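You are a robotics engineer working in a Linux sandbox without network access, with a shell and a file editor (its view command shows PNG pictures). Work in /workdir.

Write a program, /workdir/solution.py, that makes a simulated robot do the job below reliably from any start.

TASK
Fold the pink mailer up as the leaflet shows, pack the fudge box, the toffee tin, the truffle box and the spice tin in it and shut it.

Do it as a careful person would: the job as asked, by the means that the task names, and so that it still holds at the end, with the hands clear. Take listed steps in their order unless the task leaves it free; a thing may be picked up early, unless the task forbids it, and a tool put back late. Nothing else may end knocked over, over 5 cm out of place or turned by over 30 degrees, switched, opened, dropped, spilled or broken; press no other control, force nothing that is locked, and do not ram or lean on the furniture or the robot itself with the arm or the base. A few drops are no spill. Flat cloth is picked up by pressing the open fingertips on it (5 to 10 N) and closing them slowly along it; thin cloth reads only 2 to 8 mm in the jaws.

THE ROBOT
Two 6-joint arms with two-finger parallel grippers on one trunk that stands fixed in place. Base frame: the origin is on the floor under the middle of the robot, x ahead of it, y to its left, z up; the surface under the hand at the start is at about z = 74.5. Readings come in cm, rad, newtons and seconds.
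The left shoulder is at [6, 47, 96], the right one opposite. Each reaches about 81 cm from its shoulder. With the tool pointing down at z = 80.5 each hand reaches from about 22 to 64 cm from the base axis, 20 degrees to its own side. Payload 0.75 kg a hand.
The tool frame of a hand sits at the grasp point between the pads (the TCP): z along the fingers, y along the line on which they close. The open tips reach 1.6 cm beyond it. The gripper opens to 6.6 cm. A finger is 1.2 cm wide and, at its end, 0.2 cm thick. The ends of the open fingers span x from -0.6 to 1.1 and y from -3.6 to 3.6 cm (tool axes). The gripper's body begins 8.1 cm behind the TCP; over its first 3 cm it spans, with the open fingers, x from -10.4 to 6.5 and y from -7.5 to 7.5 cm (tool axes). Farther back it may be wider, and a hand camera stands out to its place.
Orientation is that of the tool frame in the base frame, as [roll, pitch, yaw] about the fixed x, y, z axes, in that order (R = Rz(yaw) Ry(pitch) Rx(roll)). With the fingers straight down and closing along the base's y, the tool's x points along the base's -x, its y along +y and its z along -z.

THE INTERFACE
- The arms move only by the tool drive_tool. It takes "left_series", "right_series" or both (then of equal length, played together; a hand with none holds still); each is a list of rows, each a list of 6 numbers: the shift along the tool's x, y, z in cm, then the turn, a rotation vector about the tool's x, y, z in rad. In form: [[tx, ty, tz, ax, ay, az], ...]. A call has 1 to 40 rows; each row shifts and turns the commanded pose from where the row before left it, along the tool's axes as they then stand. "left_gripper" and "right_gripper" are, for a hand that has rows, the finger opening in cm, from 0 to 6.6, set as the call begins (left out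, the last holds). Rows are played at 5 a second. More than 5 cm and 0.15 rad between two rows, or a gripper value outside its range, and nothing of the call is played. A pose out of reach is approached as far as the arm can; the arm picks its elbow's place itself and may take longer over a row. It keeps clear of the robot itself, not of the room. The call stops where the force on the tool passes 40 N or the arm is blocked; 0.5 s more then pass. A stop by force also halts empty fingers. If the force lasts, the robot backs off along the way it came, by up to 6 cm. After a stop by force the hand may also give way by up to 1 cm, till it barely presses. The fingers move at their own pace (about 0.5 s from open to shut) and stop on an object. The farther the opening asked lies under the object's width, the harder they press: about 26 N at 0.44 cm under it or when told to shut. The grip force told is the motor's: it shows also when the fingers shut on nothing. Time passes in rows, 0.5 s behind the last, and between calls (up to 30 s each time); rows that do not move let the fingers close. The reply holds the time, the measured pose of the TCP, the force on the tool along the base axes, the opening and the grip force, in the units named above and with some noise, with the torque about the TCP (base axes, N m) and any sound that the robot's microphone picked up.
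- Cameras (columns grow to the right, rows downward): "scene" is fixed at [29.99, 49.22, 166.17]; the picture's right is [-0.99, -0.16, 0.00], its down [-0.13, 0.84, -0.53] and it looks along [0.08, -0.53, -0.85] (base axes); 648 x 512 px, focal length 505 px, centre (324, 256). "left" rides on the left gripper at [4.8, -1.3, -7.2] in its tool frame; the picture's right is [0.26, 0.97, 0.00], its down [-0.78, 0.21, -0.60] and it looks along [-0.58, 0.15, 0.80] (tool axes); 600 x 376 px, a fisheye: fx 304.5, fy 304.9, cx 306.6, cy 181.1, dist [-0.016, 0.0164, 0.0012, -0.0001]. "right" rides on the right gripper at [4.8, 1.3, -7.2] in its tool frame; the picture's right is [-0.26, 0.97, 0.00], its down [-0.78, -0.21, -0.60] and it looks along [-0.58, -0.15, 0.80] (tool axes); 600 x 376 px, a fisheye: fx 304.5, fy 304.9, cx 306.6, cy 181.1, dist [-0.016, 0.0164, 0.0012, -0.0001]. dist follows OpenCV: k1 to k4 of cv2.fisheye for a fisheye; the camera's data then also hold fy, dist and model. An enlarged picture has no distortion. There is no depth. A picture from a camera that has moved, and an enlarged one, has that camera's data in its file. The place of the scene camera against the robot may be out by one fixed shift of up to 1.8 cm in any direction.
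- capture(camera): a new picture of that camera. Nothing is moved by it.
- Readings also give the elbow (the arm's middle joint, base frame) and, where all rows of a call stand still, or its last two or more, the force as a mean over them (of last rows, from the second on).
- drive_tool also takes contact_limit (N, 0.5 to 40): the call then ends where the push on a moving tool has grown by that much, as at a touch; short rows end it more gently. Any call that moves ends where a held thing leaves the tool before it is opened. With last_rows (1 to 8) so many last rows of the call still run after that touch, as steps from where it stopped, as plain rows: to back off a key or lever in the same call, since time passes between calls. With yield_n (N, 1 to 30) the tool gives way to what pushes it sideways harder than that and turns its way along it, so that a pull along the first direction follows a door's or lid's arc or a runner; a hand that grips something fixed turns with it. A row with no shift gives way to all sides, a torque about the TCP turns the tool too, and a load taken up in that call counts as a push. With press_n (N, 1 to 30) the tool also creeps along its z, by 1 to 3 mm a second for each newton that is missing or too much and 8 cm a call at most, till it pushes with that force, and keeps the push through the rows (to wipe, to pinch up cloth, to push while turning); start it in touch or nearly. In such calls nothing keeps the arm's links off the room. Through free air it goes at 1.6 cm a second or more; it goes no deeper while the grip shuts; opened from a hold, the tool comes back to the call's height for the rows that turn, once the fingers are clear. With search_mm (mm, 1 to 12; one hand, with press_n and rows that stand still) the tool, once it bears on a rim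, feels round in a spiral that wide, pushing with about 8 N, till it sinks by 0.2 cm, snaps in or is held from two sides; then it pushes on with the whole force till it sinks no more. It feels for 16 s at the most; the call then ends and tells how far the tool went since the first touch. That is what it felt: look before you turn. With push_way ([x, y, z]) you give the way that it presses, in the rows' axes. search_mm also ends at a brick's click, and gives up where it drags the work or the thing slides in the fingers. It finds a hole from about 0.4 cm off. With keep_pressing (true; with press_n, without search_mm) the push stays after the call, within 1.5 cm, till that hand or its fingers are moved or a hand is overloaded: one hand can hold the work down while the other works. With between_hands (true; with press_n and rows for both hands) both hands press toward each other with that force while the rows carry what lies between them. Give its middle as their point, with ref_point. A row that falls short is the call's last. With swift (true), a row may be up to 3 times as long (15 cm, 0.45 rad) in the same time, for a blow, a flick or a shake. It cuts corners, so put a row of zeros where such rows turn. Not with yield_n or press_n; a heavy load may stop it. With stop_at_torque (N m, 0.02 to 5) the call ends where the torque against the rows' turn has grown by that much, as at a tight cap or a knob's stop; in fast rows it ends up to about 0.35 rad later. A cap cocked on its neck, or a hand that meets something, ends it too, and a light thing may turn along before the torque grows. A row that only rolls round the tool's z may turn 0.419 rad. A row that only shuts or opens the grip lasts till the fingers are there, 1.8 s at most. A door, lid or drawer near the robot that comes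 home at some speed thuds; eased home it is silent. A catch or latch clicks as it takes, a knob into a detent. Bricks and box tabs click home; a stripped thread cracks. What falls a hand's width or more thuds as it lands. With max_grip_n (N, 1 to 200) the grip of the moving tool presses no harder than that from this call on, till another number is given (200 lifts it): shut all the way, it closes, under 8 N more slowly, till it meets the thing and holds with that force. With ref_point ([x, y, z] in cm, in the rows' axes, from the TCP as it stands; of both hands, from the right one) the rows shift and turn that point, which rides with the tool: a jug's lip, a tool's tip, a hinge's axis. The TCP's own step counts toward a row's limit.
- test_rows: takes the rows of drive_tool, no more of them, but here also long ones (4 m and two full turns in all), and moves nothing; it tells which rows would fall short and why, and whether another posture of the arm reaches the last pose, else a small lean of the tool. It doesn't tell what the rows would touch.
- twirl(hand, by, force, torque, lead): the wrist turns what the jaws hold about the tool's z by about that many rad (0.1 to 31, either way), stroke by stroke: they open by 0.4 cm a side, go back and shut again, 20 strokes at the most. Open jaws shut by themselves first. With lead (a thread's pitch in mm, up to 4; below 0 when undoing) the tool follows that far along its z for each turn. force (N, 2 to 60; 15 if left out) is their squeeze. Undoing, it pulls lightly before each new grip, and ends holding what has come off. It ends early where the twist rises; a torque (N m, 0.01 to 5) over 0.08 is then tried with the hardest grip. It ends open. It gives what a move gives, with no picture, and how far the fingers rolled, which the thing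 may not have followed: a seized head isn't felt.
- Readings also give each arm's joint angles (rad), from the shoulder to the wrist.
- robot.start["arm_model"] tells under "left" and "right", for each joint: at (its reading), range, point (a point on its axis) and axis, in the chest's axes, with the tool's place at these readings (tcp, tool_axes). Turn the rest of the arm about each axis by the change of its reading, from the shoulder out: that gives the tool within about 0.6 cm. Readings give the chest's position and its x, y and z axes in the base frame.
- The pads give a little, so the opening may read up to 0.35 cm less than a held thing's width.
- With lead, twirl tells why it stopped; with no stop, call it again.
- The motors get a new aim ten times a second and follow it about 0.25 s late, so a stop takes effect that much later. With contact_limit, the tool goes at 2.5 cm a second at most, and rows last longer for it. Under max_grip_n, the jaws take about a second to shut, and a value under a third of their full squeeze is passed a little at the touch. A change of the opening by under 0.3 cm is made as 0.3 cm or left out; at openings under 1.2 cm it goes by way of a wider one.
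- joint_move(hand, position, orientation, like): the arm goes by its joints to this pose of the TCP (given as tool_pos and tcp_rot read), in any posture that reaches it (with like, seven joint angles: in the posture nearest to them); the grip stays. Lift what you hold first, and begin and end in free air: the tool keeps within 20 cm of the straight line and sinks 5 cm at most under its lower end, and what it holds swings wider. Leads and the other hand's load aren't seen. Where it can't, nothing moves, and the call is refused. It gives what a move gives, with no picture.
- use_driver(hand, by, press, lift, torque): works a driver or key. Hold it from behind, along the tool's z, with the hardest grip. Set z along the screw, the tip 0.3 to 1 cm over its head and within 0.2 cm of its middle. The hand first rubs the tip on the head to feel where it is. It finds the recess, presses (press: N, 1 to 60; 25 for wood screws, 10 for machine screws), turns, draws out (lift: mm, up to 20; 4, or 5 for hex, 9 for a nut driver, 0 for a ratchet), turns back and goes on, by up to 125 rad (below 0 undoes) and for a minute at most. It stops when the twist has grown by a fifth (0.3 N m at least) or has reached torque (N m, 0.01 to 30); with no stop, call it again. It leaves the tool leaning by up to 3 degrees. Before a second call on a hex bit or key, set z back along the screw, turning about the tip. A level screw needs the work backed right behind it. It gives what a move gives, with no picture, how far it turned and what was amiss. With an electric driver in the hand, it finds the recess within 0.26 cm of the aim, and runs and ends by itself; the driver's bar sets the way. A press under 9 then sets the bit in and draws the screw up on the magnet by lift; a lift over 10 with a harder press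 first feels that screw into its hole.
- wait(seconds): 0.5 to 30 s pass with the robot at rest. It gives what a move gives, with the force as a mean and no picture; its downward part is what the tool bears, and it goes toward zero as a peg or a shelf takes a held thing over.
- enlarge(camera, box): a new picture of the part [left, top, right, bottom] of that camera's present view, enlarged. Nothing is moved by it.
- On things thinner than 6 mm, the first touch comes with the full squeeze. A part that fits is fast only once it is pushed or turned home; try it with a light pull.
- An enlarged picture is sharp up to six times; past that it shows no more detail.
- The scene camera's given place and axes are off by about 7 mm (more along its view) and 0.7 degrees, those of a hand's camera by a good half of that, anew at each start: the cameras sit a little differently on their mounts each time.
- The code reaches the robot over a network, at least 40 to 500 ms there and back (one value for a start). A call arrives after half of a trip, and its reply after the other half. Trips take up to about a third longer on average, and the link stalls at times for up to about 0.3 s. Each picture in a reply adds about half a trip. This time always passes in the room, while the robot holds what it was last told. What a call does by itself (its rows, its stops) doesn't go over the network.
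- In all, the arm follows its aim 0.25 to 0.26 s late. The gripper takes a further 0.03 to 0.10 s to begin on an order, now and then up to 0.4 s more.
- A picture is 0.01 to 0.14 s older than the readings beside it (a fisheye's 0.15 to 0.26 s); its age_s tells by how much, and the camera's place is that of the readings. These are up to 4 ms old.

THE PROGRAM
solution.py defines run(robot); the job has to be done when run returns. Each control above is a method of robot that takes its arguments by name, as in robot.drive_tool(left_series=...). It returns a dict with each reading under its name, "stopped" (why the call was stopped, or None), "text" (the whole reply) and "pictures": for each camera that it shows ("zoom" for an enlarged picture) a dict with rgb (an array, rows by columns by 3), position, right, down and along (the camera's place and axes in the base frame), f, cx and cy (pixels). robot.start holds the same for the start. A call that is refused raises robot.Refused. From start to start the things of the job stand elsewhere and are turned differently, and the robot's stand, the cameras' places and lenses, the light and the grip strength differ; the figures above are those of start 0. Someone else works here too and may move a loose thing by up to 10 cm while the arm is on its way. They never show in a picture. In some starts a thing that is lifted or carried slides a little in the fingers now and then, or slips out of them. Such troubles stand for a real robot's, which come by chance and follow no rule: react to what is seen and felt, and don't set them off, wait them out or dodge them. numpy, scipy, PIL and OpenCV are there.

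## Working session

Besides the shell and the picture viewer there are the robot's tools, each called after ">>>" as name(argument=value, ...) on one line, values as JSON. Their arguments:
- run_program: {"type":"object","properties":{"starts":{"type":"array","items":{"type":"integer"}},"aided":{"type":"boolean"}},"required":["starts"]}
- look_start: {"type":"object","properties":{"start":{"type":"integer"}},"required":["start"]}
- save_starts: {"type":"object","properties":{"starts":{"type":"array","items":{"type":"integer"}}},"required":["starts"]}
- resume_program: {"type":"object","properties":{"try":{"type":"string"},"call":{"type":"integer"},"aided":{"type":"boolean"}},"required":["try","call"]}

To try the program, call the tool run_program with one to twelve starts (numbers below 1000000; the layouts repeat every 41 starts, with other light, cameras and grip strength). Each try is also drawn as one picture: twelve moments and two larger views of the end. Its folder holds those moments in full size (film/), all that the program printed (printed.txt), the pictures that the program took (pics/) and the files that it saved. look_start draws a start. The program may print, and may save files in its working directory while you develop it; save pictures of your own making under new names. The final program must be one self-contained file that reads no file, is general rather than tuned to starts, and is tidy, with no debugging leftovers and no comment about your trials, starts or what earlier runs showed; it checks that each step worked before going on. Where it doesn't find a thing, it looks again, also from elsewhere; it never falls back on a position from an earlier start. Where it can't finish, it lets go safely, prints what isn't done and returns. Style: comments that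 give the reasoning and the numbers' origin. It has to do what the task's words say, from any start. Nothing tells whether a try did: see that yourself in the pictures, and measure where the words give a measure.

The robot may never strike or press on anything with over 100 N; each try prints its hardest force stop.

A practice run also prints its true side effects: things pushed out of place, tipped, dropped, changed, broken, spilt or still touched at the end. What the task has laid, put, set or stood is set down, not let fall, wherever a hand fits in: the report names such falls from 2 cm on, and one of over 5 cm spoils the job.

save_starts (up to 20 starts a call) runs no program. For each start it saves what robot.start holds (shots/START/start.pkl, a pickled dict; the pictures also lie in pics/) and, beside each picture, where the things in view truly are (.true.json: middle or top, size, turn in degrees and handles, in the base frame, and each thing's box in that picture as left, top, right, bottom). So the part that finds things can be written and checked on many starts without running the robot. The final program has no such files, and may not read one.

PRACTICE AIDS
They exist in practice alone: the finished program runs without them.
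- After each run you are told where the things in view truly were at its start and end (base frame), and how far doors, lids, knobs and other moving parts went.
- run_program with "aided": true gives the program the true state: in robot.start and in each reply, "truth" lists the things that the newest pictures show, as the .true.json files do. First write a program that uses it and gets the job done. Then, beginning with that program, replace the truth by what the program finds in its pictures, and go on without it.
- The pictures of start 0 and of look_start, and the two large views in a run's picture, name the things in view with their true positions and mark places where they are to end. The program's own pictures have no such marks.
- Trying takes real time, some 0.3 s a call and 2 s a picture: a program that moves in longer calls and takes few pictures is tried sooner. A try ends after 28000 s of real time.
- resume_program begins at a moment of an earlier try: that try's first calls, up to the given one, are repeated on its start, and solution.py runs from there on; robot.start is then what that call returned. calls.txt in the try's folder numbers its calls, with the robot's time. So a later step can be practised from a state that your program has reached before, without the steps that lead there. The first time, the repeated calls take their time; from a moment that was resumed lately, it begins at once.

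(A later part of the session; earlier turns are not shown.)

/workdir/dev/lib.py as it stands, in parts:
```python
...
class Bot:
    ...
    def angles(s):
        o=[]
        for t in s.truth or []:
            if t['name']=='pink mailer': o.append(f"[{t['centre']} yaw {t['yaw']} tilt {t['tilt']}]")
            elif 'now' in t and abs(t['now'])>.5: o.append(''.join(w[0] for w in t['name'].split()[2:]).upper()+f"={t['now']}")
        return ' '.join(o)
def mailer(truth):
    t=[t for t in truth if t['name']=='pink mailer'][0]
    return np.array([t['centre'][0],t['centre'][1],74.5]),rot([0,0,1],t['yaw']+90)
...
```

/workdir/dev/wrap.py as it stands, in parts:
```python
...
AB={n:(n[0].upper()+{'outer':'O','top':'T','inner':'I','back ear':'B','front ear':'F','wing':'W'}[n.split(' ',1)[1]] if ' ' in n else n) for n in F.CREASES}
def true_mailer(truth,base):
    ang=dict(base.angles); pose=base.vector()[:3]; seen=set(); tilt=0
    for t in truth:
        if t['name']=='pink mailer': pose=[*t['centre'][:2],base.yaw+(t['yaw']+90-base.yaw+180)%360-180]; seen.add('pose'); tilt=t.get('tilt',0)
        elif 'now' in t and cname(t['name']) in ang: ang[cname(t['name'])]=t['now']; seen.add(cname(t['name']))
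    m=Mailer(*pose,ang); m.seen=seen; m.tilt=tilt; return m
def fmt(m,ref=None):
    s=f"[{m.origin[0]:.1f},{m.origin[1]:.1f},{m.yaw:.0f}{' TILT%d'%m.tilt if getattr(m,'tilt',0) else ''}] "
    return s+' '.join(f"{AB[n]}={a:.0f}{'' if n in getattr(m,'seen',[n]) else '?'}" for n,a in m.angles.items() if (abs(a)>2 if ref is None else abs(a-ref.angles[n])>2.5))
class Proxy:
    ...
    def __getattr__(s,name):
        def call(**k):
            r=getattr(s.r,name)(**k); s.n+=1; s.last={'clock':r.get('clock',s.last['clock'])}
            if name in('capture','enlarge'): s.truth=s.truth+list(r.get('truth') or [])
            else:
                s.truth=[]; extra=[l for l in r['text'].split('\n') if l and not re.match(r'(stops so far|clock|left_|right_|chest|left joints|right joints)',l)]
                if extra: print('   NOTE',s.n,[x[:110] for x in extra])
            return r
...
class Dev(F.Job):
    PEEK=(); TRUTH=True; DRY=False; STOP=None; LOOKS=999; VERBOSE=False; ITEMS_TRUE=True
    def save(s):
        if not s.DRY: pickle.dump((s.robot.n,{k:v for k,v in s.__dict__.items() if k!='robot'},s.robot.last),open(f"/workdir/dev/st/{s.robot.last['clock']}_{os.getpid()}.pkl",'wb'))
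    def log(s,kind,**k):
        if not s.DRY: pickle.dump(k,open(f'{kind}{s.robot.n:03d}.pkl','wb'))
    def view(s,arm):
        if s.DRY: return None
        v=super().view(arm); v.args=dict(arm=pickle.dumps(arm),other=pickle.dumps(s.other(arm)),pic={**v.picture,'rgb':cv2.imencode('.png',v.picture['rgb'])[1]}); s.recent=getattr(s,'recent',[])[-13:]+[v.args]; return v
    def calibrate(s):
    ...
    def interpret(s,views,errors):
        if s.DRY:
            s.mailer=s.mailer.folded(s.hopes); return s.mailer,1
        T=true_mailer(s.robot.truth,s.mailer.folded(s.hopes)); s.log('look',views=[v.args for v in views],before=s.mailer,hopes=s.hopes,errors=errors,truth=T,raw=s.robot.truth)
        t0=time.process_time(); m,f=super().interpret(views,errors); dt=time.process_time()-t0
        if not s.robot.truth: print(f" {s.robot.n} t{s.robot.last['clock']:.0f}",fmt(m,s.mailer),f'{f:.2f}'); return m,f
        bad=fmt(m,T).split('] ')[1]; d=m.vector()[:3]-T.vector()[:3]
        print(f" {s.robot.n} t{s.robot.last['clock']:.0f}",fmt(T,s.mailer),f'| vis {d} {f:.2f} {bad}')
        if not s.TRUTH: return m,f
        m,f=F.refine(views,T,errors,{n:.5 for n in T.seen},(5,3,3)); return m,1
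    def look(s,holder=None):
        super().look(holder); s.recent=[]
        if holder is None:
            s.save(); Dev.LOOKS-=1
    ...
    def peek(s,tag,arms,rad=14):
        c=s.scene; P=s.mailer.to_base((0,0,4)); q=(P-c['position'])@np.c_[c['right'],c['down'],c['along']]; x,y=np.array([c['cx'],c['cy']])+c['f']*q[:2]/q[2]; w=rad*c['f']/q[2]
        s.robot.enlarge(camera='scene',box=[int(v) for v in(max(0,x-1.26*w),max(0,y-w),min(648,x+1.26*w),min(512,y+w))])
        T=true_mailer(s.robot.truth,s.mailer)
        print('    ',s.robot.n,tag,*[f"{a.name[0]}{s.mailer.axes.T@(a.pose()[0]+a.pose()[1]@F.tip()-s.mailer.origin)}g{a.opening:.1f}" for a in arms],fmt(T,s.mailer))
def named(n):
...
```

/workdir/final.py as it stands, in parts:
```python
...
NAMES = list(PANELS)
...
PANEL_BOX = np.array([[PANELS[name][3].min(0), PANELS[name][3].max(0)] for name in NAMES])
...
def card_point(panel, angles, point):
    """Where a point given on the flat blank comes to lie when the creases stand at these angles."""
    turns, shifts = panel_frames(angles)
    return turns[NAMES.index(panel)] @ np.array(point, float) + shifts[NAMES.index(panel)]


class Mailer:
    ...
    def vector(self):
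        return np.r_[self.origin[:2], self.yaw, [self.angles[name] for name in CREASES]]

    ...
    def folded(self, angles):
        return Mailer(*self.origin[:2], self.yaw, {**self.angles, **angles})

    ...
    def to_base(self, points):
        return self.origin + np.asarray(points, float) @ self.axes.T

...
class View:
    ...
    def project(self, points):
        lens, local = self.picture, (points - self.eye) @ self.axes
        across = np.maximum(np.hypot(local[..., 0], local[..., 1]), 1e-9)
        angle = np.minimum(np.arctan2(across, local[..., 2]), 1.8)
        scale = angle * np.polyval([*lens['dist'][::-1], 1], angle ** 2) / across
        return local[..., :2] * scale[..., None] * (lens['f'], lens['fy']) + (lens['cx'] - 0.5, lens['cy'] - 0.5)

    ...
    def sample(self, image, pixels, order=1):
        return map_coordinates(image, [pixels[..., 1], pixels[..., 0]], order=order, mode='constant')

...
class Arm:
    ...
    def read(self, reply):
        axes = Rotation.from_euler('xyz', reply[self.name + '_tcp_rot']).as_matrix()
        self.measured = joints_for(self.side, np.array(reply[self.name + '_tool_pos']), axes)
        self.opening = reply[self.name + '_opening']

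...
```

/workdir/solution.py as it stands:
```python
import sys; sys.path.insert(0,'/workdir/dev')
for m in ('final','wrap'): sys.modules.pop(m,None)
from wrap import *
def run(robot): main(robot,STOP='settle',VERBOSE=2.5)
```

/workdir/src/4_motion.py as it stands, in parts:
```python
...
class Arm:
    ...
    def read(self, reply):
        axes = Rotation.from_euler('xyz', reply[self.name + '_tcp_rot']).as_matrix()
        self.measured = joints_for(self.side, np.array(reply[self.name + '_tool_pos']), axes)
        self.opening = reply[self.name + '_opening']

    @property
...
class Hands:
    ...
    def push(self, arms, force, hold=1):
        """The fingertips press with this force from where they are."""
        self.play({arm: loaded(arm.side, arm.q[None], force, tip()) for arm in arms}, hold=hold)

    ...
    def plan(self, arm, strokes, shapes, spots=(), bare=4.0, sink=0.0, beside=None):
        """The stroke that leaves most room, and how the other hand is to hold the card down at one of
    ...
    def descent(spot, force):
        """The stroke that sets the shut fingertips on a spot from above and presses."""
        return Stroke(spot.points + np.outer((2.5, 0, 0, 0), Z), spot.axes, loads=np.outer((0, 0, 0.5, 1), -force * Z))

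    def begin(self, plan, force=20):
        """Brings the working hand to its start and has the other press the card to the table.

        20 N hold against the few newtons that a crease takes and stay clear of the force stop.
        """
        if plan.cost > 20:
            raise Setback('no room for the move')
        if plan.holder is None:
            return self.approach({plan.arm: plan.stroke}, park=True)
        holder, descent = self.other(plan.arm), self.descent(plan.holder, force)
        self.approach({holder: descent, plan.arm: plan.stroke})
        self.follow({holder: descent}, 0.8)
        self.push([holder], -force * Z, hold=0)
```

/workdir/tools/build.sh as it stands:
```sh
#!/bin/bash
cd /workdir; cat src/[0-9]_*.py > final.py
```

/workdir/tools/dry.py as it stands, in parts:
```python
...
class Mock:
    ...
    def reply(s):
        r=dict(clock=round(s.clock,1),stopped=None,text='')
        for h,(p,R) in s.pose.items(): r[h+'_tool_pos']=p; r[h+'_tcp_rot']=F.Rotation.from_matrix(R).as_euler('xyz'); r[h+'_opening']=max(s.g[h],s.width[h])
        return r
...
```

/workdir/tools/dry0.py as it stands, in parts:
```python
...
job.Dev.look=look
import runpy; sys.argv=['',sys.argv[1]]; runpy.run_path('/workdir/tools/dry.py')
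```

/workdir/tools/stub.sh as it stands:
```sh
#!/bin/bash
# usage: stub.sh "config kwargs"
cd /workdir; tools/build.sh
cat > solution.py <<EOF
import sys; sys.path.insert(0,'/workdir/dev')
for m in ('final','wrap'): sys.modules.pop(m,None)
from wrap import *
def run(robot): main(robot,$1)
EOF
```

View /workdir/runs/109_start5/film.png

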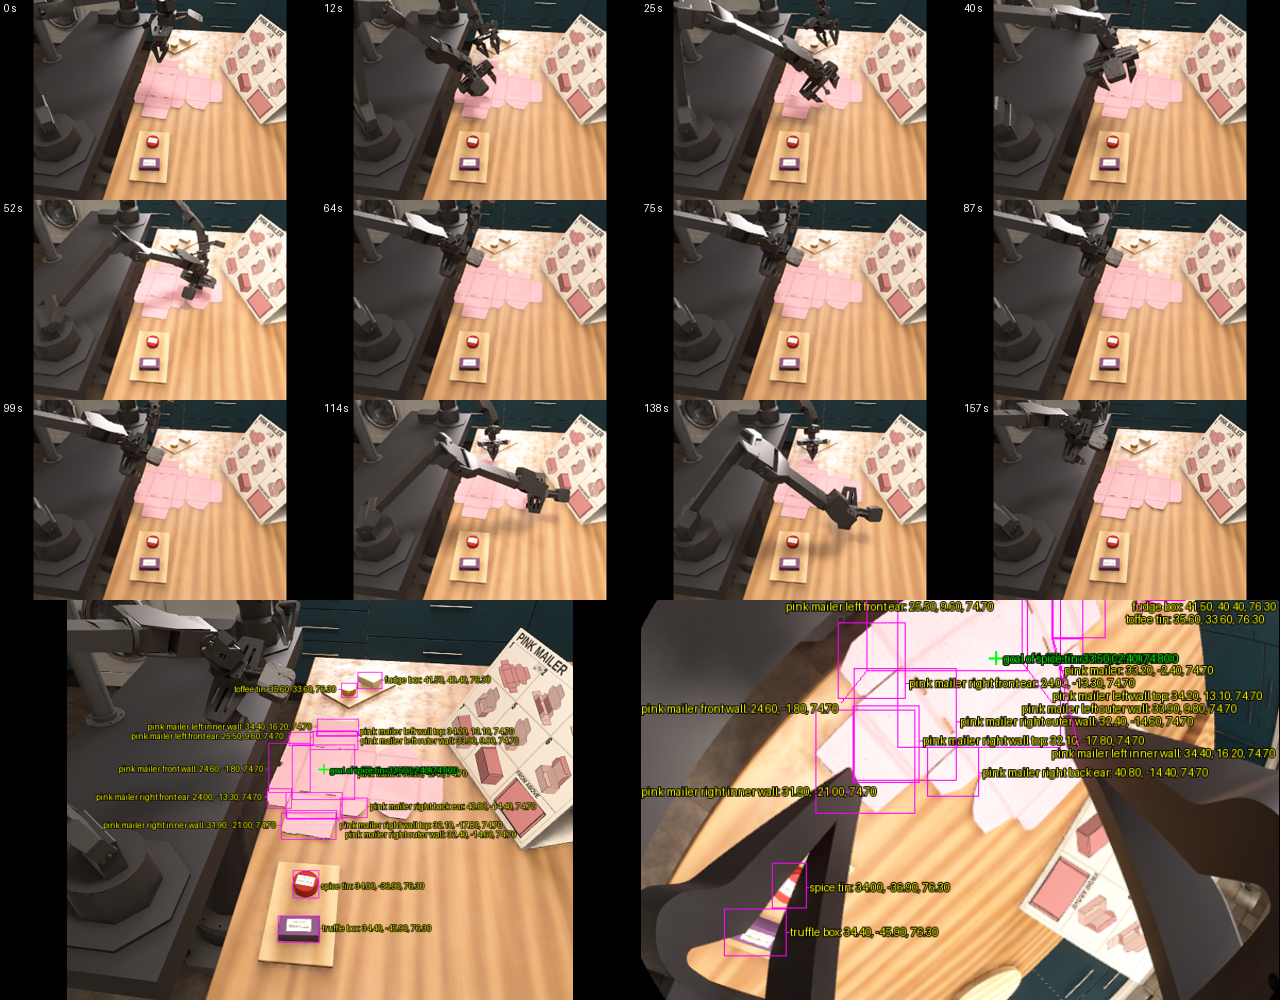

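```bash
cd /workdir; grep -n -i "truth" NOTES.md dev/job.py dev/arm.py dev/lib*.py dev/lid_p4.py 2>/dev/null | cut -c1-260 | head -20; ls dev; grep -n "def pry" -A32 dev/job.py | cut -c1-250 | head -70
```

```text
dev/job.py:91:        s.truth=s.robot.enlarge(camera=h,box=[int(max(0,x-1.4*w)),int(max(0,y-w)),int(min(600,x+1.4*w)),int(min(376,y+w))]).get('truth'); O,M=s.O,s.M; s.absorb(); s.O,s.M=O,M; seen={short(t['name']) for t in s.truth or []}
dev/job.py:304:        a=b.A[h]; s=a.s; t=tip(); b.zoom(np.array([37,38*s,76.]),14); it=[x for x in b.truth if x['name']==name][0]; c=np.array(it['centre']); best=(-9,)
dev/job.py:313:        print([(x['name'],b.M.T@(np.array(x['centre'])-b.O),x['yaw'],x.get('tilt')) for x in b.truth if 'mailer' not in x['name']]); b.absorb(); print(b.info)
dev/arm.py:78:        s.scene=robot.start['pictures'].get('scene') or s.cap('scene'); s.truth=robot.start.get("truth"); s.ang={n:0 for n in NAMES[1:]}; s.rng=np.random.default_rng(0)
dev/arm.py:166:    """development only: state from the truth"""
dev/arm.py:180:        for t in s.truth or []:
dev/arm.py:190:        O,M=s.O,s.M; s.absorb(); seen={short(t['name']) for t in s.truth or []}
dev/lib.py:28:        r=s.robot.capture(camera=c); s.truth=r.get('truth'); return r['pictures'][c]
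dev/lib.py:32:        r=s.robot.enlarge(camera='scene',box=[int(x) for x in b]); s.truth=r.get('truth'); return r['pictures']['zoom']
dev/lib.py:56:            s.r=s.robot.drive_tool(**args); s.truth=s.r.get('truth')
dev/lib.py:79:        for t in s.truth or []:
dev/lib.py:83:def mailer(truth):
dev/lib.py:84:    t=[t for t in truth if t['name']=='pink mailer'][0]
dev/lid_p4.py:7:        for x in b.truth or []:
dev/lid_p4.py:31:    if lam<45 and b.truth is not None and 'Mock' not in str(type(robot)): return
__pycache__
arm.py
cal33.pkl
cal35.pkl
calfit11.pkl
calfit3.pkl
grip.pkl
job.py
lib.py
lid_p4.py
model.py
motion.py
ops.py
plan.py
probe.pkl
show.py
st
states
stiff.pkl
wrap.py
```

```bash
cd /workdir; sed -n 84,135p dev/job.py | cut -c1-420; sed -n 186,200p dev/arm.py | cut -c1-300
```

```text
        Q=np.array([a.q+lag+e[1]*.015]+[q+lag for q in arc])
        for q in np.split(Q,s.split): s.play({h:q},raw=True,hold=0); tell('up')
        p,Q=a.pose(); s.play({h:a.line([(p+s.M@(out*1.5+Z*1.5),Q)],1)},{h:6.6},max_grip_n=200,hold=0)
        if not quiet: tell('off')
    def peek(s,tag,h,t,w=70):
        a=s.A[h]; c=s.robot.start.get('pictures',{}).get(h) or pickle.load(open('/workdir/shots/5/start.pkl','rb'))['pictures'][h]
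        c=dict(c,position=np.array([4.8,-1.3*a.s,-7.2]),right=[.26*a.s,.97,0],down=[-.78,.21*a.s,-.6],along=[-.58,.15*a.s,.8]); x,y=project(c,t)[0]
        s.truth=s.robot.enlarge(camera=h,box=[int(max(0,x-1.4*w)),int(max(0,y-w)),int(min(600,x+1.4*w)),int(min(376,y+w))]).get('truth'); O,M=s.O,s.M; s.absorb(); s.O,s.M=O,M; seen={short(t['name']) for t in s.truth or []}
        print(tag,((a.q-a.qc)*1e3).astype(int),s.where(h,t),a.F.round(),s.angs(seen))
    def raise_lid(b,h):
        a=b.A[h]; s=a.s; n='LR'[s<0]+'WG'; g=2.4; spots=[(0,-3*s,.3),(3,-3*s,.3),(3,-7*s,.3),(-3.5,-7*s,.3)]
        b.lift(h,[(17.6,13.05*s,0)],(0,s,0),4.9,[(17.6,-s*v,.3) for v in(-3,0,3,6)]+[(14,-3*s,.3)],{n:40},3.2)
        B=(15,30,45,60); W=lambda x:point(n,{'BW':x,n:45},(18,10.3*s,.15))
        P=np.array([(18,15.5*s,3),(18,14.6*s,.4),(18,11.6*s,.35),W(0)]+[W(x) for x in B]); t=np.array([tip(s,g)]*3+[tip()]*5)
        angs=[{},{},{n:20},{n:45}]+[{'BW':x,n:45} for x in B]
        Rs=np.array([[rot(Y,-x)@lean(s,45,90,0)@rot(Y,y) for x in(0,0,0,0)+B] for y in(0,-10,10)])
        i,spot=b.plan(h,P,Rs,t,g,angs,spots,bare=6,cost=[0,.2,.2]); R=Rs[i]
        b.hold(OTHER[h],spot); b.travel(h,b.at(P[0],R[0],t[0]),g)
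        b.follow(h,P[1:4],R[1:4],t[1:4],.8); b.peek('under',h,tip())
        b.play({h:a.qd[None]},{h:0}); b.peek(f'pinch {a.open}',h,tip())
        b.follow(h,P[4:],R[4:],t[4:],1.5); b.peek('up',h,tip())
        b.follow(h,P[[6,5]],R[[6,5]],t[4],1.5); b.play({h:a.qd[None]},{h:4}); p,Q=a.pose(); b.stroke(h,[(p-6*Q[:,2],Q)],2); b.look('off',P=(12,0,4),rad=9)
    def sweep_lid(b,h):
        a=b.A[h]; s=a.s; t=tip(s,6.6); lid=b.ang['LID']; B=(8,20,35,55,75,90,103)
        L=lambda x,l,w,v=6.2:point('LID',{'BW':x,'LID':l},(22.5,v*s,w))
        P=np.array([(23,11*s,3.5),(23,10*s,.45),(22.7,6.6*s,.45)]+[L(x,lid+min(x,9),-1.1) for x in B]); angs=[{}]*3+[{'BW':x,'LID':lid+min(x,14)} for x in B]
        Rs=np.array([[rot(Z,s*y)@rot(Y,-min(k*x+lid*(x>0),top))@lean(s,min(45+x,62),90,0) for x in(0,0,0)+B] for y in(0,10,20) for k,top in((.6,58),(.5,45))])
        i,spot=b.plan(h,P,Rs,t,6.6,angs,[b.held[1],(-3.5,-7*s,.3),(3,-12*s,.3),(2,-17.5*s,.3)],bare=7,cost=np.arange(6)*.05); R=Rs[i]
        b.hold(OTHER[h],spot); b.travel(h,b.at(P[0],R[0],t),6.6); b.follow(h,P[1:3],R[1],t,.9); b.look('under',h,t,P=(14,0,2),rad=6)
        b.follow(h,P[3:],R[3:],t,2.5); b.look('up',h,t,P=(6,0,4),rad=6)
        b.follow(h,[L(75,lid,-1.5),L(45,lid,-3),L(45,lid,-3,18)],R[[-3,-4,-4]],t,2.5); b.look('off',P=(7,0,3),rad=4)
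    def settle(b,goal):
        if b.held: b.rise(b.held[0]); b.held=None
        for h in SIDES: b.clear(h)
        spots={h:(np.array([1,17.5*s,.3]),b.M.T@DOWN) for h,s in SIDES.items()}; b.press(spots,10); t=tip(); Q={}
        w=turn_vec(b.M.T)[2]; d=goal-b.O; k=int(max(np.linalg.norm(d)/.8,abs(w)/.04))+2
        for h,a in b.A.items():
            p,R=a.pose(); Q[h]=np.array([loaded(a.s,a.ik(b.O+f*d+spin(2,f*w)@(p-b.O),spin(2,f*w)@R)[None],-10*Z+3*unit(d),t)[0] for f in np.linspace(0,1,k)])
        b.play(Q); b.rise(*SIDES); b.look('settled',P=(7,0,3),rad=6)
    def front_wall(b,h):
        a=b.A[h]; s=a.s; n='LR'[s<0]+'FE'; g=5; spots=[(1,-3*s,.3),(3,-3*s,.3),(3,-7*s,.3),(-3.5,-7*s,.3)]
        if b.ang[n]<15: b.lift(h,[(-8.3,14.23*s,0)],(0,s,0),5.23,spots,{n:40},3.2)
        B=(15,30,46); W=lambda x:point(n,{'FW':x,n:47},(-8.6,11.5*s,.15))
        P=np.array([(-8.6,18.5*s,2.5),(-8.6,17.6*s,.55),(-8.6,12.6*s,.55),W(0)]+[W(x) for x in B]); t=np.array([tip(s,g)]*3+[tip()]*4)
        angs=[{},{},{n:20},{n:45}]+[{'FW':x,n:45} for x in B]
        ys=(0,-10,10,-20,20,-30,30); Rs=np.array([[rot(Y,x)@lean(s,43,90,0)@rot(Y,y)@rot(Z,f) for x in(0,0,0,0)+B] for f in(0,) for y in ys])
        i,spot=b.plan(h,P,Rs,t,g,angs,[b.held[1]]+spots,bare=6,cost=np.abs(ys)*.01); R=Rs[i]
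        b.hold(OTHER[h],spot); b.travel(h,b.at(P[0],R[0],t[0]),g)
        b.follow(h,P[1:3],R[1:3],t[1:3],1.); b.peek('under',h,t[0])
        b.follow(h,P[3:4],R[3:4],t[3:4],.7,grip=0); b.peek(f'pinch {a.open}',h,tip())
        b.follow(h,P[4:],R[4:],t[4:],1.); b.peek('up',h,tip())
        b.follow(h,P[[5]],R[[5]],t[4],1.5); b.play({h:a.qd[None]},{h:3}); p,Q=a.pose(); b.stroke(h,[(p-6*Q[:,2],Q)],2); b.look('off',P=(-8,8*s,2),rad=6)
    def on(s,n,ang,P): R,t=frames(ang)[n]; return R@np.array(P,float)+t
    def look(s,tag,h=None,t=None,cam='zoom',P=(2,0,6),rad=20,keep=False):
        if cam=='zoom': s.zoom(s.O+s.M@np.array(P,float),rad)
        else: s.cap(cam)
        O,M=s.O,s.M; s.absorb(); seen={short(t['name']) for t in s.truth or []}
        if keep: s.O,s.M=O,M
        print(tag,s.r['clock'],*((s.where(h,t),s.A[h].F.round()) if h else ()),s.info,s.angs(seen))
    show=None
    def angs(s,seen): return ' '.join(f"{k}={v:.0f}{'' if k in seen else '?'}" for k,v in s.ang.items() if (k in s.show if s.show else abs(v)>1.5))
    def press(s,spots,F=16):
        """spots: hand -> (point on the card in the mailer's frame, tool axes)"""
        t=tip()
        for h,(P,R) in spots.items(): s.travel(h,s.at(np.array(P)+2.5*Z,R,t),grip=0)
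        Q={h:s.A[h].line([s.at(P,R,t)],.8) for h,(P,R) in spots.items()}
        s.play({h:np.r_[q,loaded(s.A[h].s,q[-1:],-F*Z*.5,t),loaded(s.A[h].s,q[-1:],-F*Z,t)] for h,q in Q.items()})
```

```bash
cd /workdir; sed -n 52,84p dev/job.py | cut -c1-420
```

```text
        """the hand goes up and to its own side"""
        a=s.A[h]
        if s.held and s.held[0]==h: s.rise(h); s.held=None
        s.travel(h,(np.array([33,a.s*27,92.]),DOWN))
    def hold(s,h,spot,F=20):
        if s.held and s.held[0]==h and np.allclose(s.held[1],spot[0]) and np.allclose(s.held[2],spot[1]): return
        if s.held: s.rise(s.held[0]); s.held=None
        a,o=s.A[h],s.A[OTHER[h]]; q=a.ik(*s.at(spot[0]+1.5*Z,spot[1],tip()))
        if s.gaps(h,q,0,cKDTree([[0,0,0]]))[0]<s.gaps(h,q,0,cKDTree([[0,0,0]]),False)[0]-.01 or o.pose()[0][1]*o.s<8: s.clear(o.name)
        s.press({h:spot},F); s.held=(h,*spot)
    def follow(s,h,P,Rs,t,step=1.5,grip=None,**kw):
        k=len(P); Rs=np.broadcast_to(Rs,(k,3,3)); t=np.broadcast_to(t,(k,3))
        return s.stroke(h,[s.at(p,R,x) for p,R,x in zip(P,Rs,t)],step,grip,**kw)
    def lift(s,h,edges,out,span,spots,angs,height):
        """raises a flat panel by its edge"""
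        a=s.A[h]; out=np.array(out,float); G=6.6
        ways=[(np.array(E,float),al,f,tl,y) for E in edges for f in(1,-1) for al in(-10,10,-16,16) for tl,y in((13,10),)]
        Rs=np.array([rot(Z,y*np.sign(al))@scoop(out,tl,al,f) for _,al,f,tl,y in ways])
        corner=lambda i,g:tip(ways[i][2],g)-.5*np.sign(Rs[i][2,0])*X
        P=np.array([[E+out*.9+Z*3,E+out*.9,E-out*1.6+Z*height] for E,*_ in ways]); ts=np.array([[corner(i,g) for g in(G,G,3.6)] for i in range(len(ways))])
        i,spot=s.plan(h,P,Rs,ts,G,[{},{},angs],spots,cost=[abs(w[1])*.01+(w[3]<13)*.06+(w[4]>12)*.03 for w in ways],bare=7.2,sink=1.3); E,al,f=ways[i][:3]; R=Rs[i]; t=ts[i,0]; print('  lift',ways[i])
        if spot: s.hold(OTHER[h],spot)
        s.edge(h,E,out,span,R,f,height)
    def edge(s,h,E,out,span,R,f,height,N=4.5,shift=1.1,quiet=False):
        a=s.A[h]; corner=lambda g:tip(f,g)-.5*np.sign(np.round(R[2,0],2))*X; t=corner(6.6)
        s.travel(h,s.at(E+out*.9+Z*3,R,t),6.6); s.follow(h,[E+out*.7+.7*Z],R,t,1); band=(a.qc-a.q)[1]
        tell=lambda tag:s.peek(f'{tag} {a.open}',h,corner(a.open))
        at=lambda q:(lambda p,Q:s.M.T@(p+Q@t))(*a.pose(q)); J=np.array([at(a.q+1e-4*e)-at(a.q) for e in np.eye(6)])*1e4; e=np.eye(6)
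        s.play({h:a.qc+np.outer(np.linspace(.25,1,4),e[1])*(s.where(h,t)[2]+.9)/-J[1,2]},raw=True)
        p,Q=a.pose(); q=a.ik(p-s.M@out*shift,Q); s.play({h:np.array([(q+a.q)/2,q])+e[1]*(band+.010)},{h:1.6},raw=True,hold=3,max_grip_n=N)
        lag=a.qc-a.q; lag[1]=band+.007; s.play({h:(a.q+lag)[None]},raw=True,hold=0); tell('in'); lag=a.qc-a.q; lag[1]=-.025
        p,Q=a.pose(); arc=[a.ik(p+s.M@(Z*z-out*(span-np.sqrt(span**2-z*z))),Q) for z in np.linspace(0,height,int(height/.35)+1)]
        Q=np.array([a.q+lag+e[1]*.015]+[q+lag for q in arc])
```

```bash
cd /workdir; python3 - <<'E'
p='dev/wrap.py'; s=open(p).read()
s=s.replace("""        T=true_mailer(s.robot.truth,s.mailer.folded(s.hopes)); s.log(""","""        T=true_mailer(s.robot.truth,s.mailer.folded(s.hopes))
        for n in list(s.hopes) if s.robot.truth else ():
            if n not in T.seen:
                m=s.mailer.folded(s.hopes); k=F.NAMES.index(n); P=m.to_base(F.card_point(n,m.angles,[*F.PANEL_BOX[k].mean(0),0]))
                vs=[v for v in views[-2:] if (np.abs(v.project(P)-(300,188))<(295,183)).all()]
                if vs:
                    v=max(vs,key=lambda v:v.sample(v.free,v.project(P)[None],0)[0]); x,y=v.project(P); w=45
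                    s.robot.enlarge(camera=v.arm.name,box=[int(c) for c in(max(0,x-1.6*w),max(0,y-w),min(600,x+1.6*w),min(376,y+w))])
                    T=true_mailer(s.robot.truth,s.mailer.folded(s.hopes))
        s.log(""")
s=s.replace("""        bad=fmt(m,T).split('] ')[1]; d=m.vector()[:3]-T.vector()[:3]
        print(f" {s.robot.n} t{s.robot.last['clock']:.0f}",fmt(T,s.mailer),f'| vis {d} {f:.2f} {bad}')""","""        T.angles.update({n:a for n,a in m.angles.items() if n not in T.seen})
        bad=' '.join(f"{AB[n]}={a:.0f}" for n,a in m.angles.items() if abs(a-T.angles[n])>4); d=m.vector()[:3]-T.vector()[:3]
        print(f" {s.robot.n} t{s.robot.last['clock']:.0f}",fmt(T,s.mailer),f'| {f:.2f}',d if (np.abs(d)>(.45,.45,2)).any() else '',bad and 'VIS '+bad)""")
s=s.replace("PEEK=(); TRUTH=True;","PEEK=(); CAM='scene'; TRUTH=False;")
s=s.replace("""        s.robot.enlarge(camera='scene',box=[int(v) for v in(max(0,x-1.26*w),max(0,y-w),min(648,x+1.26*w),min(512,y+w))])
        T=""","""        if s.CAM=='scene': s.robot.enlarge(camera='scene',box=[int(v) for v in(max(0,x-1.26*w),max(0,y-w),min(648,x+1.26*w),min(512,y+w))])
        else:
            a=list(arms)[-1]; s.robot.enlarge(camera=a.name,box=[110,70,500,314]) if s.CAM=='hand' else s.robot.capture(camera=a.name)
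        T=""")
s=s.replace("""g{a.opening:.1f}" for a in arms],fmt(T,s.mailer))""","""g{a.opening:.1f}" for a in arms],fmt(T,s.mailer),*[f'{a.name[0]}F{s.robot.F[a.name].round()} lag{((a.measured-a.commanded)*1e3).astype(int)}' for a in arms if s.FORCES])""").replace("PEEK=();","PEEK=(); FORCES=False;")
s=s.replace("                s.truth=[]; extra=","                s.F={h:np.array(r[h+'_wrist_force']) for h in('left','right') if h+'_wrist_force' in r}\n                s.truth=[]; extra=")
s=s.replace("s.last={'clock':r.get('clock',s.last['clock'])}","s.last={'clock':r.get('clock',s.last['clock'])}")
open(p,'w').write(s)
E
tools/stub.sh "STOP='settle',VERBOSE=2.5,PEEK=('pry',),CAM='hand',FORCES=True,LOOKS=1"; ls dev/st
```

```text
108.1_10774.pkl
131.9_10774.pkl
156.4_10774.pkl
33.4_10774.pkl
40.5_10774.pkl
63.6_10774.pkl
72.0_10774.pkl
80.9_10774.pkl
89.8_10774.pkl
98.9_10774.pkl
```

>>> resume_program(try="runs/109_start5", call=28, aided=true)

```text
start 5: the program ran to its end; ended at 59 s after 12 calls; force stops 1, the hardest at 41 N; side effects: none; picture: runs/110_start5/film.png
truly, at the start (base frame, cm): pink mailer middle [33.4, -2.4, 74.6], turned -93.0 degrees; fudge box middle [41.5, 40.4, 76.3], turned 143.0 degrees; pink mailer inside top [33.8, -2.4, 74.8], turned -93.0 degrees; toffee tin middle [35.6, 33.6, 76.3], turned 132.0 degrees; truffle box middle [34.4, -45.9, 76.3], turned 6.0 degrees; spice tin middle [34.0, -36.9, 76.3], turned -5.0 degrees; pink mailer left outer wall middle [34.2, 9.8, 74.6], turned to -0.0 degrees (shut 90.0, open 0.0); pink mailer left wall top middle [34.4, 13.1, 74.6], turned to 0.0 degrees (shut 90.0, open 0.0); pink mailer left inner wall middle [34.6, 16.2, 74.6], turned to 0.0 degrees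 (shut 90.0, open 0.0); pink mailer left front ear middle [25.7, 9.6, 74.6], turned to -0.0 degrees (shut 90.0, open 0.0); pink mailer left back ear middle [42.5, 8.6, 74.6], turned to 0.0 degrees (shut 90.0, open 0.0); pink mailer right inner wall middle [32.3, -21.0, 74.6], turned to 0.0 degrees (shut 90.0, open 0.0); pink mailer right wall top middle [32.5, -17.8, 74.6], turned to 0.0 degrees (shut 90.0, open 0.0); pink mailer front wall middle [24.9, -1.9, 74.6], turned to 0.0 degrees (shut 90.0, open 0.0); pink mailer back wall middle [42.0, -2.9, 74.6], turned to -0.0 degrees (shut 90.0, open 0.0); pink mailer right outer wall middle [32.7, -14.6, 74.6], turned to -0.0 degrees (shut 90.0, open 0.0)
truly, at the end (base frame, cm): pink mailer middle [33.4, -2.3, 74.7], turned -93.0 degrees; fudge box middle [41.5, 40.4, 76.3], turned 143.0 degrees; pink mailer inside top [33.8, -2.3, 74.8], turned -93.0 degrees; toffee tin middle [35.6, 33.6, 76.3], turned 132.0 degrees; truffle box middle [34.4, -45.9, 76.3], turned 6.0 degrees; spice tin middle [34.0, -36.9, 76.3], turned -5.0 degrees; pink mailer left front ear middle [25.7, 9.6, 74.7], turned to 0.0 degrees (shut 90.0, open 0.0); pink mailer left wall top middle [34.4, 13.1, 74.7], turned to 0.0 degrees (shut 90.0, open 0.0); pink mailer right wall top middle [32.5, -17.8, 74.7], turned to -0.0 degrees (shut 90.0, open 0.0); pink mailer left outer wall middle [34.2, 9.9, 74.7], turned to 0.0 degrees (shut 90.0, open 0.0); pink mailer left inner wall middle [34.5, 16.3, 74.7], turned to 0.0 degrees (shut 90.0, open 0.0); pink mailer right inner wall middle [32.3, -21.0, 74.7], turned to -0.0 degrees (shut 90.0, open 0.0); pink mailer right front ear middle [24.4, -13.3, 74.7], turned to 0.0 degrees (shut 90.0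, open 0.0); pink mailer right outer wall middle [32.7, -14.6, 74.7], turned to 0.0 degrees (shut 90.0, open 0.0); pink mailer right back ear middle [41.2, -14.3, 74.7], turned to 0.0 degrees (shut 90.0, open 0.0); pink mailer front wall middle [24.9, -1.8, 74.7], turned to 0.0 degrees (shut 90.0, open 0.0)
truly, parts that move: pink mailer left outer wall turns from 90 (shut) to 0 (open) degrees: -0 at the start, -0 to -0 on the way, 0 at the end; pink mailer left wall top turns from 90 (shut) to 0 (open) degrees: 0 at the start, 0 to 0 on the way, 0 at the end; pink mailer left inner wall turns from 90 (shut) to 0 (open) degrees: 0 at the start, 0 to 0 on the way, 0 at the end; pink mailer left front ear turns from 90 (shut) to 0 (open) degrees: -0 at the start, -0 to -0 on the way, 0 at the end; pink mailer left back ear turns from 90 (shut) to 0 (open) degrees: 0 at the start, 0 to 0 on the way, 0 at the end; pink mailer right inner wall turns from 90 (shut) to 0 (open) degrees: 0 at the start, 0 to 0 on the way, -0 at the end; pink mailer right wall top turns from 90 (shut) to 0 (open) degrees: 0 at the start, 0 to 0 on the way, -0 at the end; pink mailer front wall turns from 90 (shut) to 0 (open) degrees: 0 at the start, 0 to 0 on the way, 0 at the end
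resumed 28 0.018 raise_back_wall [33.7,-2.5,-4] 
   NOTE 30 ['stopped in row 7 (right hand): the force on the tool passed its limit at 41 N (the readings are from after the']
pry 0 l0.4 r0.5: Trying again: stopped in row 7 (right hand): the force on the tool passed its limit at 41 N (the readings are from after the stop); the commanded pose is now the measured one
   anchor left [-12   8   9  21 -23 -24] [-2  8  9  2 -4 -6]
   anchor right [  6   9  -9 -10   2  19] [ 2  7  3  1  0 -3]
 40 t58 [33.4,-2.3,-3]  | 0.61
```

```bash
cd /workdir; python3 - <<'E'
p='src/4_motion.py'; s=open(p).read()
s=s.replace("""        self.opening = reply[self.name + '_opening']
""","""        self.opening, self.force = reply[self.name + '_opening'], np.linalg.norm(reply[self.name + '_wrist_force'])
""")
s=s.replace('''    def begin(self, plan, force=20):
        """Brings the working hand to its start and has the other press the card to the table.

        20 N hold against the few newtons that a crease takes and stay clear of the force stop.
        """''','''    def begin(self, plan):
        """Brings the working hand to its start and has the other press the card to the table.

        Up to 20 N hold against the few newtons that a crease takes; the reading, which has the
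        joints' friction in it, has to stay clear of the force stop at 40 N.
        """''')
s=s.replace("self.descent(plan.holder, force)","self.descent(plan.holder, 10)")
s=s.replace("self.push([holder], -force * Z, hold=0)","self.push([holder], -np.clip(10 + 0.7 * (32 - holder.force), 10, 20) * Z, hold=0)")
open(p,'w').write(s)
p='tools/dry.py'; s=open(p).read()
s=s.replace("r[h+'_tool_pos']=p;","r[h+'_wrist_force']=[0,0,0]; r[h+'_tool_pos']=p;")
open(p,'w').write(s)
E
tools/build.sh
```

```text
(no output)
```

>>> resume_program(try="runs/109_start5", call=28, aided=true)

```text
start 5: the program ran to its end; ended at 67 s after 23 calls; force stops 0; side effects: none; picture: runs/111_start5/film.png
truly, at the start (base frame, cm): pink mailer middle [33.4, -2.4, 74.6], turned -93.0 degrees; fudge box middle [41.5, 40.4, 76.3], turned 143.0 degrees; pink mailer inside top [33.8, -2.4, 74.8], turned -93.0 degrees; toffee tin middle [35.6, 33.6, 76.3], turned 132.0 degrees; truffle box middle [34.4, -45.9, 76.3], turned 6.0 degrees; spice tin middle [34.0, -36.9, 76.3], turned -5.0 degrees; pink mailer left outer wall middle [34.2, 9.8, 74.6], turned to -0.0 degrees (shut 90.0, open 0.0); pink mailer left wall top middle [34.4, 13.1, 74.6], turned to 0.0 degrees (shut 90.0, open 0.0); pink mailer left inner wall middle [34.6, 16.2, 74.6], turned to 0.0 degrees (shut 90.0, open 0.0); pink mailer left front ear middle [25.7, 9.6, 74.6], turned to -0.0 degrees (shut 90.0, open 0.0); pink mailer left back ear middle [42.5, 8.6, 74.6], turned to 0.0 degrees (shut 90.0, open 0.0); pink mailer right inner wall middle [32.3, -21.0, 74.6], turned to 0.0 degrees (shut 90.0, open 0.0); pink mailer right wall top middle [32.5, -17.8, 74.6], turned to 0.0 degrees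 (shut 90.0, open 0.0); pink mailer front wall middle [24.9, -1.9, 74.6], turned to 0.0 degrees (shut 90.0, open 0.0); pink mailer back wall middle [42.0, -2.9, 74.6], turned to -0.0 degrees (shut 90.0, open 0.0); pink mailer right outer wall middle [32.7, -14.6, 74.6], turned to -0.0 degrees (shut 90.0, open 0.0)
truly, at the end (base frame, cm): pink mailer middle [33.5, -2.4, 74.7], turned -94.0 degrees; fudge box middle [41.5, 40.4, 76.3], turned 143.0 degrees; pink mailer inside top [33.9, -2.4, 74.8], turned -94.0 degrees; toffee tin middle [35.6, 33.6, 76.3], turned 132.0 degrees; truffle box middle [34.4, -45.9, 76.3], turned 6.0 degrees; spice tin middle [34.0, -36.9, 76.3], turned -5.0 degrees; pink mailer right wall top middle [32.6, -17.8, 74.7], turned to -0.0 degrees (shut 90.0, open 0.0); pink mailer left front ear middle [25.9, 9.6, 74.7], turned to 0.0 degrees (shut 90.0, open 0.0); pink mailer right inner wall middle [32.4, -21.0, 74.7], turned to -0.0 degrees (shut 90.0, open 0.0); pink mailer right front ear middle [24.4, -13.3, 74.7], turned to 0.0 degrees (shut 90.0, open 0.0); pink mailer right outer wall middle [32.8, -14.6, 74.7], turned to 0.0 degrees (shut 90.0, open 0.0); pink mailer left wall top middle [34.5, 13.1, 74.7], turned to -0.0 degrees (shut 90.0, open 0.0); pink mailer left outer wall middle [34.3, 9.9, 74.7], turned to 0.0 degrees (shut 90.0, open 0.0); pink mailer left inner wall middle [34.7, 16.3, 74.7], turned to -0.0 degrees (shut 90.0, open 0.0); pink mailer right back ear middle [41.2, -14.3, 74.7], turned to 0.0 degrees (shut 90.0, open 0.0); pink mailer front wall middle [25.0, -1.8, 74.7], turned to 0.0 degrees (shut 90.0, open 0.0)
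truly, parts that move: pink mailer left outer wall turns from 90 (shut) to 0 (open) degrees: -0 at the start, -0 to -0 on the way, 0 at the end; pink mailer left wall top turns from 90 (shut) to 0 (open) degrees: 0 at the start, 0 to 0 on the way, -0 at the end; pink mailer left inner wall turns from 90 (shut) to 0 (open) degrees: 0 at the start, 0 to 0 on the way, -0 at the end; pink mailer left front ear turns from 90 (shut) to 0 (open) degrees: -0 at the start, -0 to -0 on the way, 0 at the end; pink mailer left back ear turns from 90 (shut) to 0 (open) degrees: 0 at the start, 0 to 0 on the way, 0 at the end; pink mailer right inner wall turns from 90 (shut) to 0 (open) degrees: 0 at the start, 0 to 0 on the way, -0 at the end; pink mailer right wall top turns from 90 (shut) to 0 (open) degrees: 0 at the start, 0 to 0 on the way, -0 at the end; pink mailer front wall turns from 90 (shut) to 0 (open) degrees: 0 at the start, 0 to 0 on the way, 0 at the end
resumed 28 0.015 raise_back_wall [33.7,-2.5,-4] 
     31 follow r[17.5  0.2  0.5]g0.0 [33.5,-2.4,-3]  rF[ 5.  4. 20.] lag[  1 -32 -23  13  -6   0]
     33 push r[17.5  0.2  0.5]g0.0 [33.5,-2.4,-3]  rF[11.  9. 27.] lag[  0 -54 -32  15 -15   0]
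     35 follow l[18.  10.6  2.3]g6.6 [33.5,-2.4,-3]  lF[-12.   9.   4.] lag[ -1 -13   8  -5   9   1]
     37 pry l[18.1 10.6  1.9]g6.6 [33.5,-2.4,-3]  lF[-15.  10.  12.] lag[ -1 -27   0  -7   8  -1]
     39 pry l[18.3 10.6  1.6]g5.4 [33.5,-2.4,-4]  lF[-13.  18.  13.] lag[ 17 -22   8   1  10   1]
     41 pry l[18.3 10.6  1.6]g5.4 [33.5,-2.4,-4]  lF[-14.  16.  11.] lag[ 17 -20   8   3   8   1]
     43 pry l[17.5  8.6  3.7]g3.6 [33.5,-2.4,-4]  lF[-2.  0. -7.] lag[ 0 28  7 -3  2  0]
     45 pry l[17.   9.9  4.3]g6.6 [33.5,-2.4,-4]  lF[ 15. -12.  -7.] lag[ -2  32 -10  -8   2   2]
     47 withdraw r[17.2 -0.2  2.1]g0.0 [33.5,-2.4,-4]  rF[-3. -2. -7.] lag[ 0 57  2 -4  3  1]
pry 0 l0.4 r0.5:  51 t66 [33.5,-2.4,-4]  | 0.68
```

```bash
cd /workdir; ls runs/111_start5/pics | grep png | tr '\n' ' '; python3 - <<'E'
import glob,cv2,numpy as np
fs=sorted(glob.glob('/workdir/runs/111_start5/pics/*zoom*.png'))[2:8]
ims=[cv2.resize(cv2.imread(f),(420,263),interpolation=cv2.INTER_AREA) for f in fs]
cv2.imwrite('/workdir/pics/a.png',np.vstack([np.hstack(ims[:3]),np.hstack(ims[3:6])]))
E
```

```text
036_right.png 040_zoom.png 042_zoom.png 044_zoom.png 047_zoom.png 049_zoom.png 051_zoom.png 054_zoom.png 056_zoom.png 058_zoom.png 061_left.png 062_right.png 063_zoom.png 
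```

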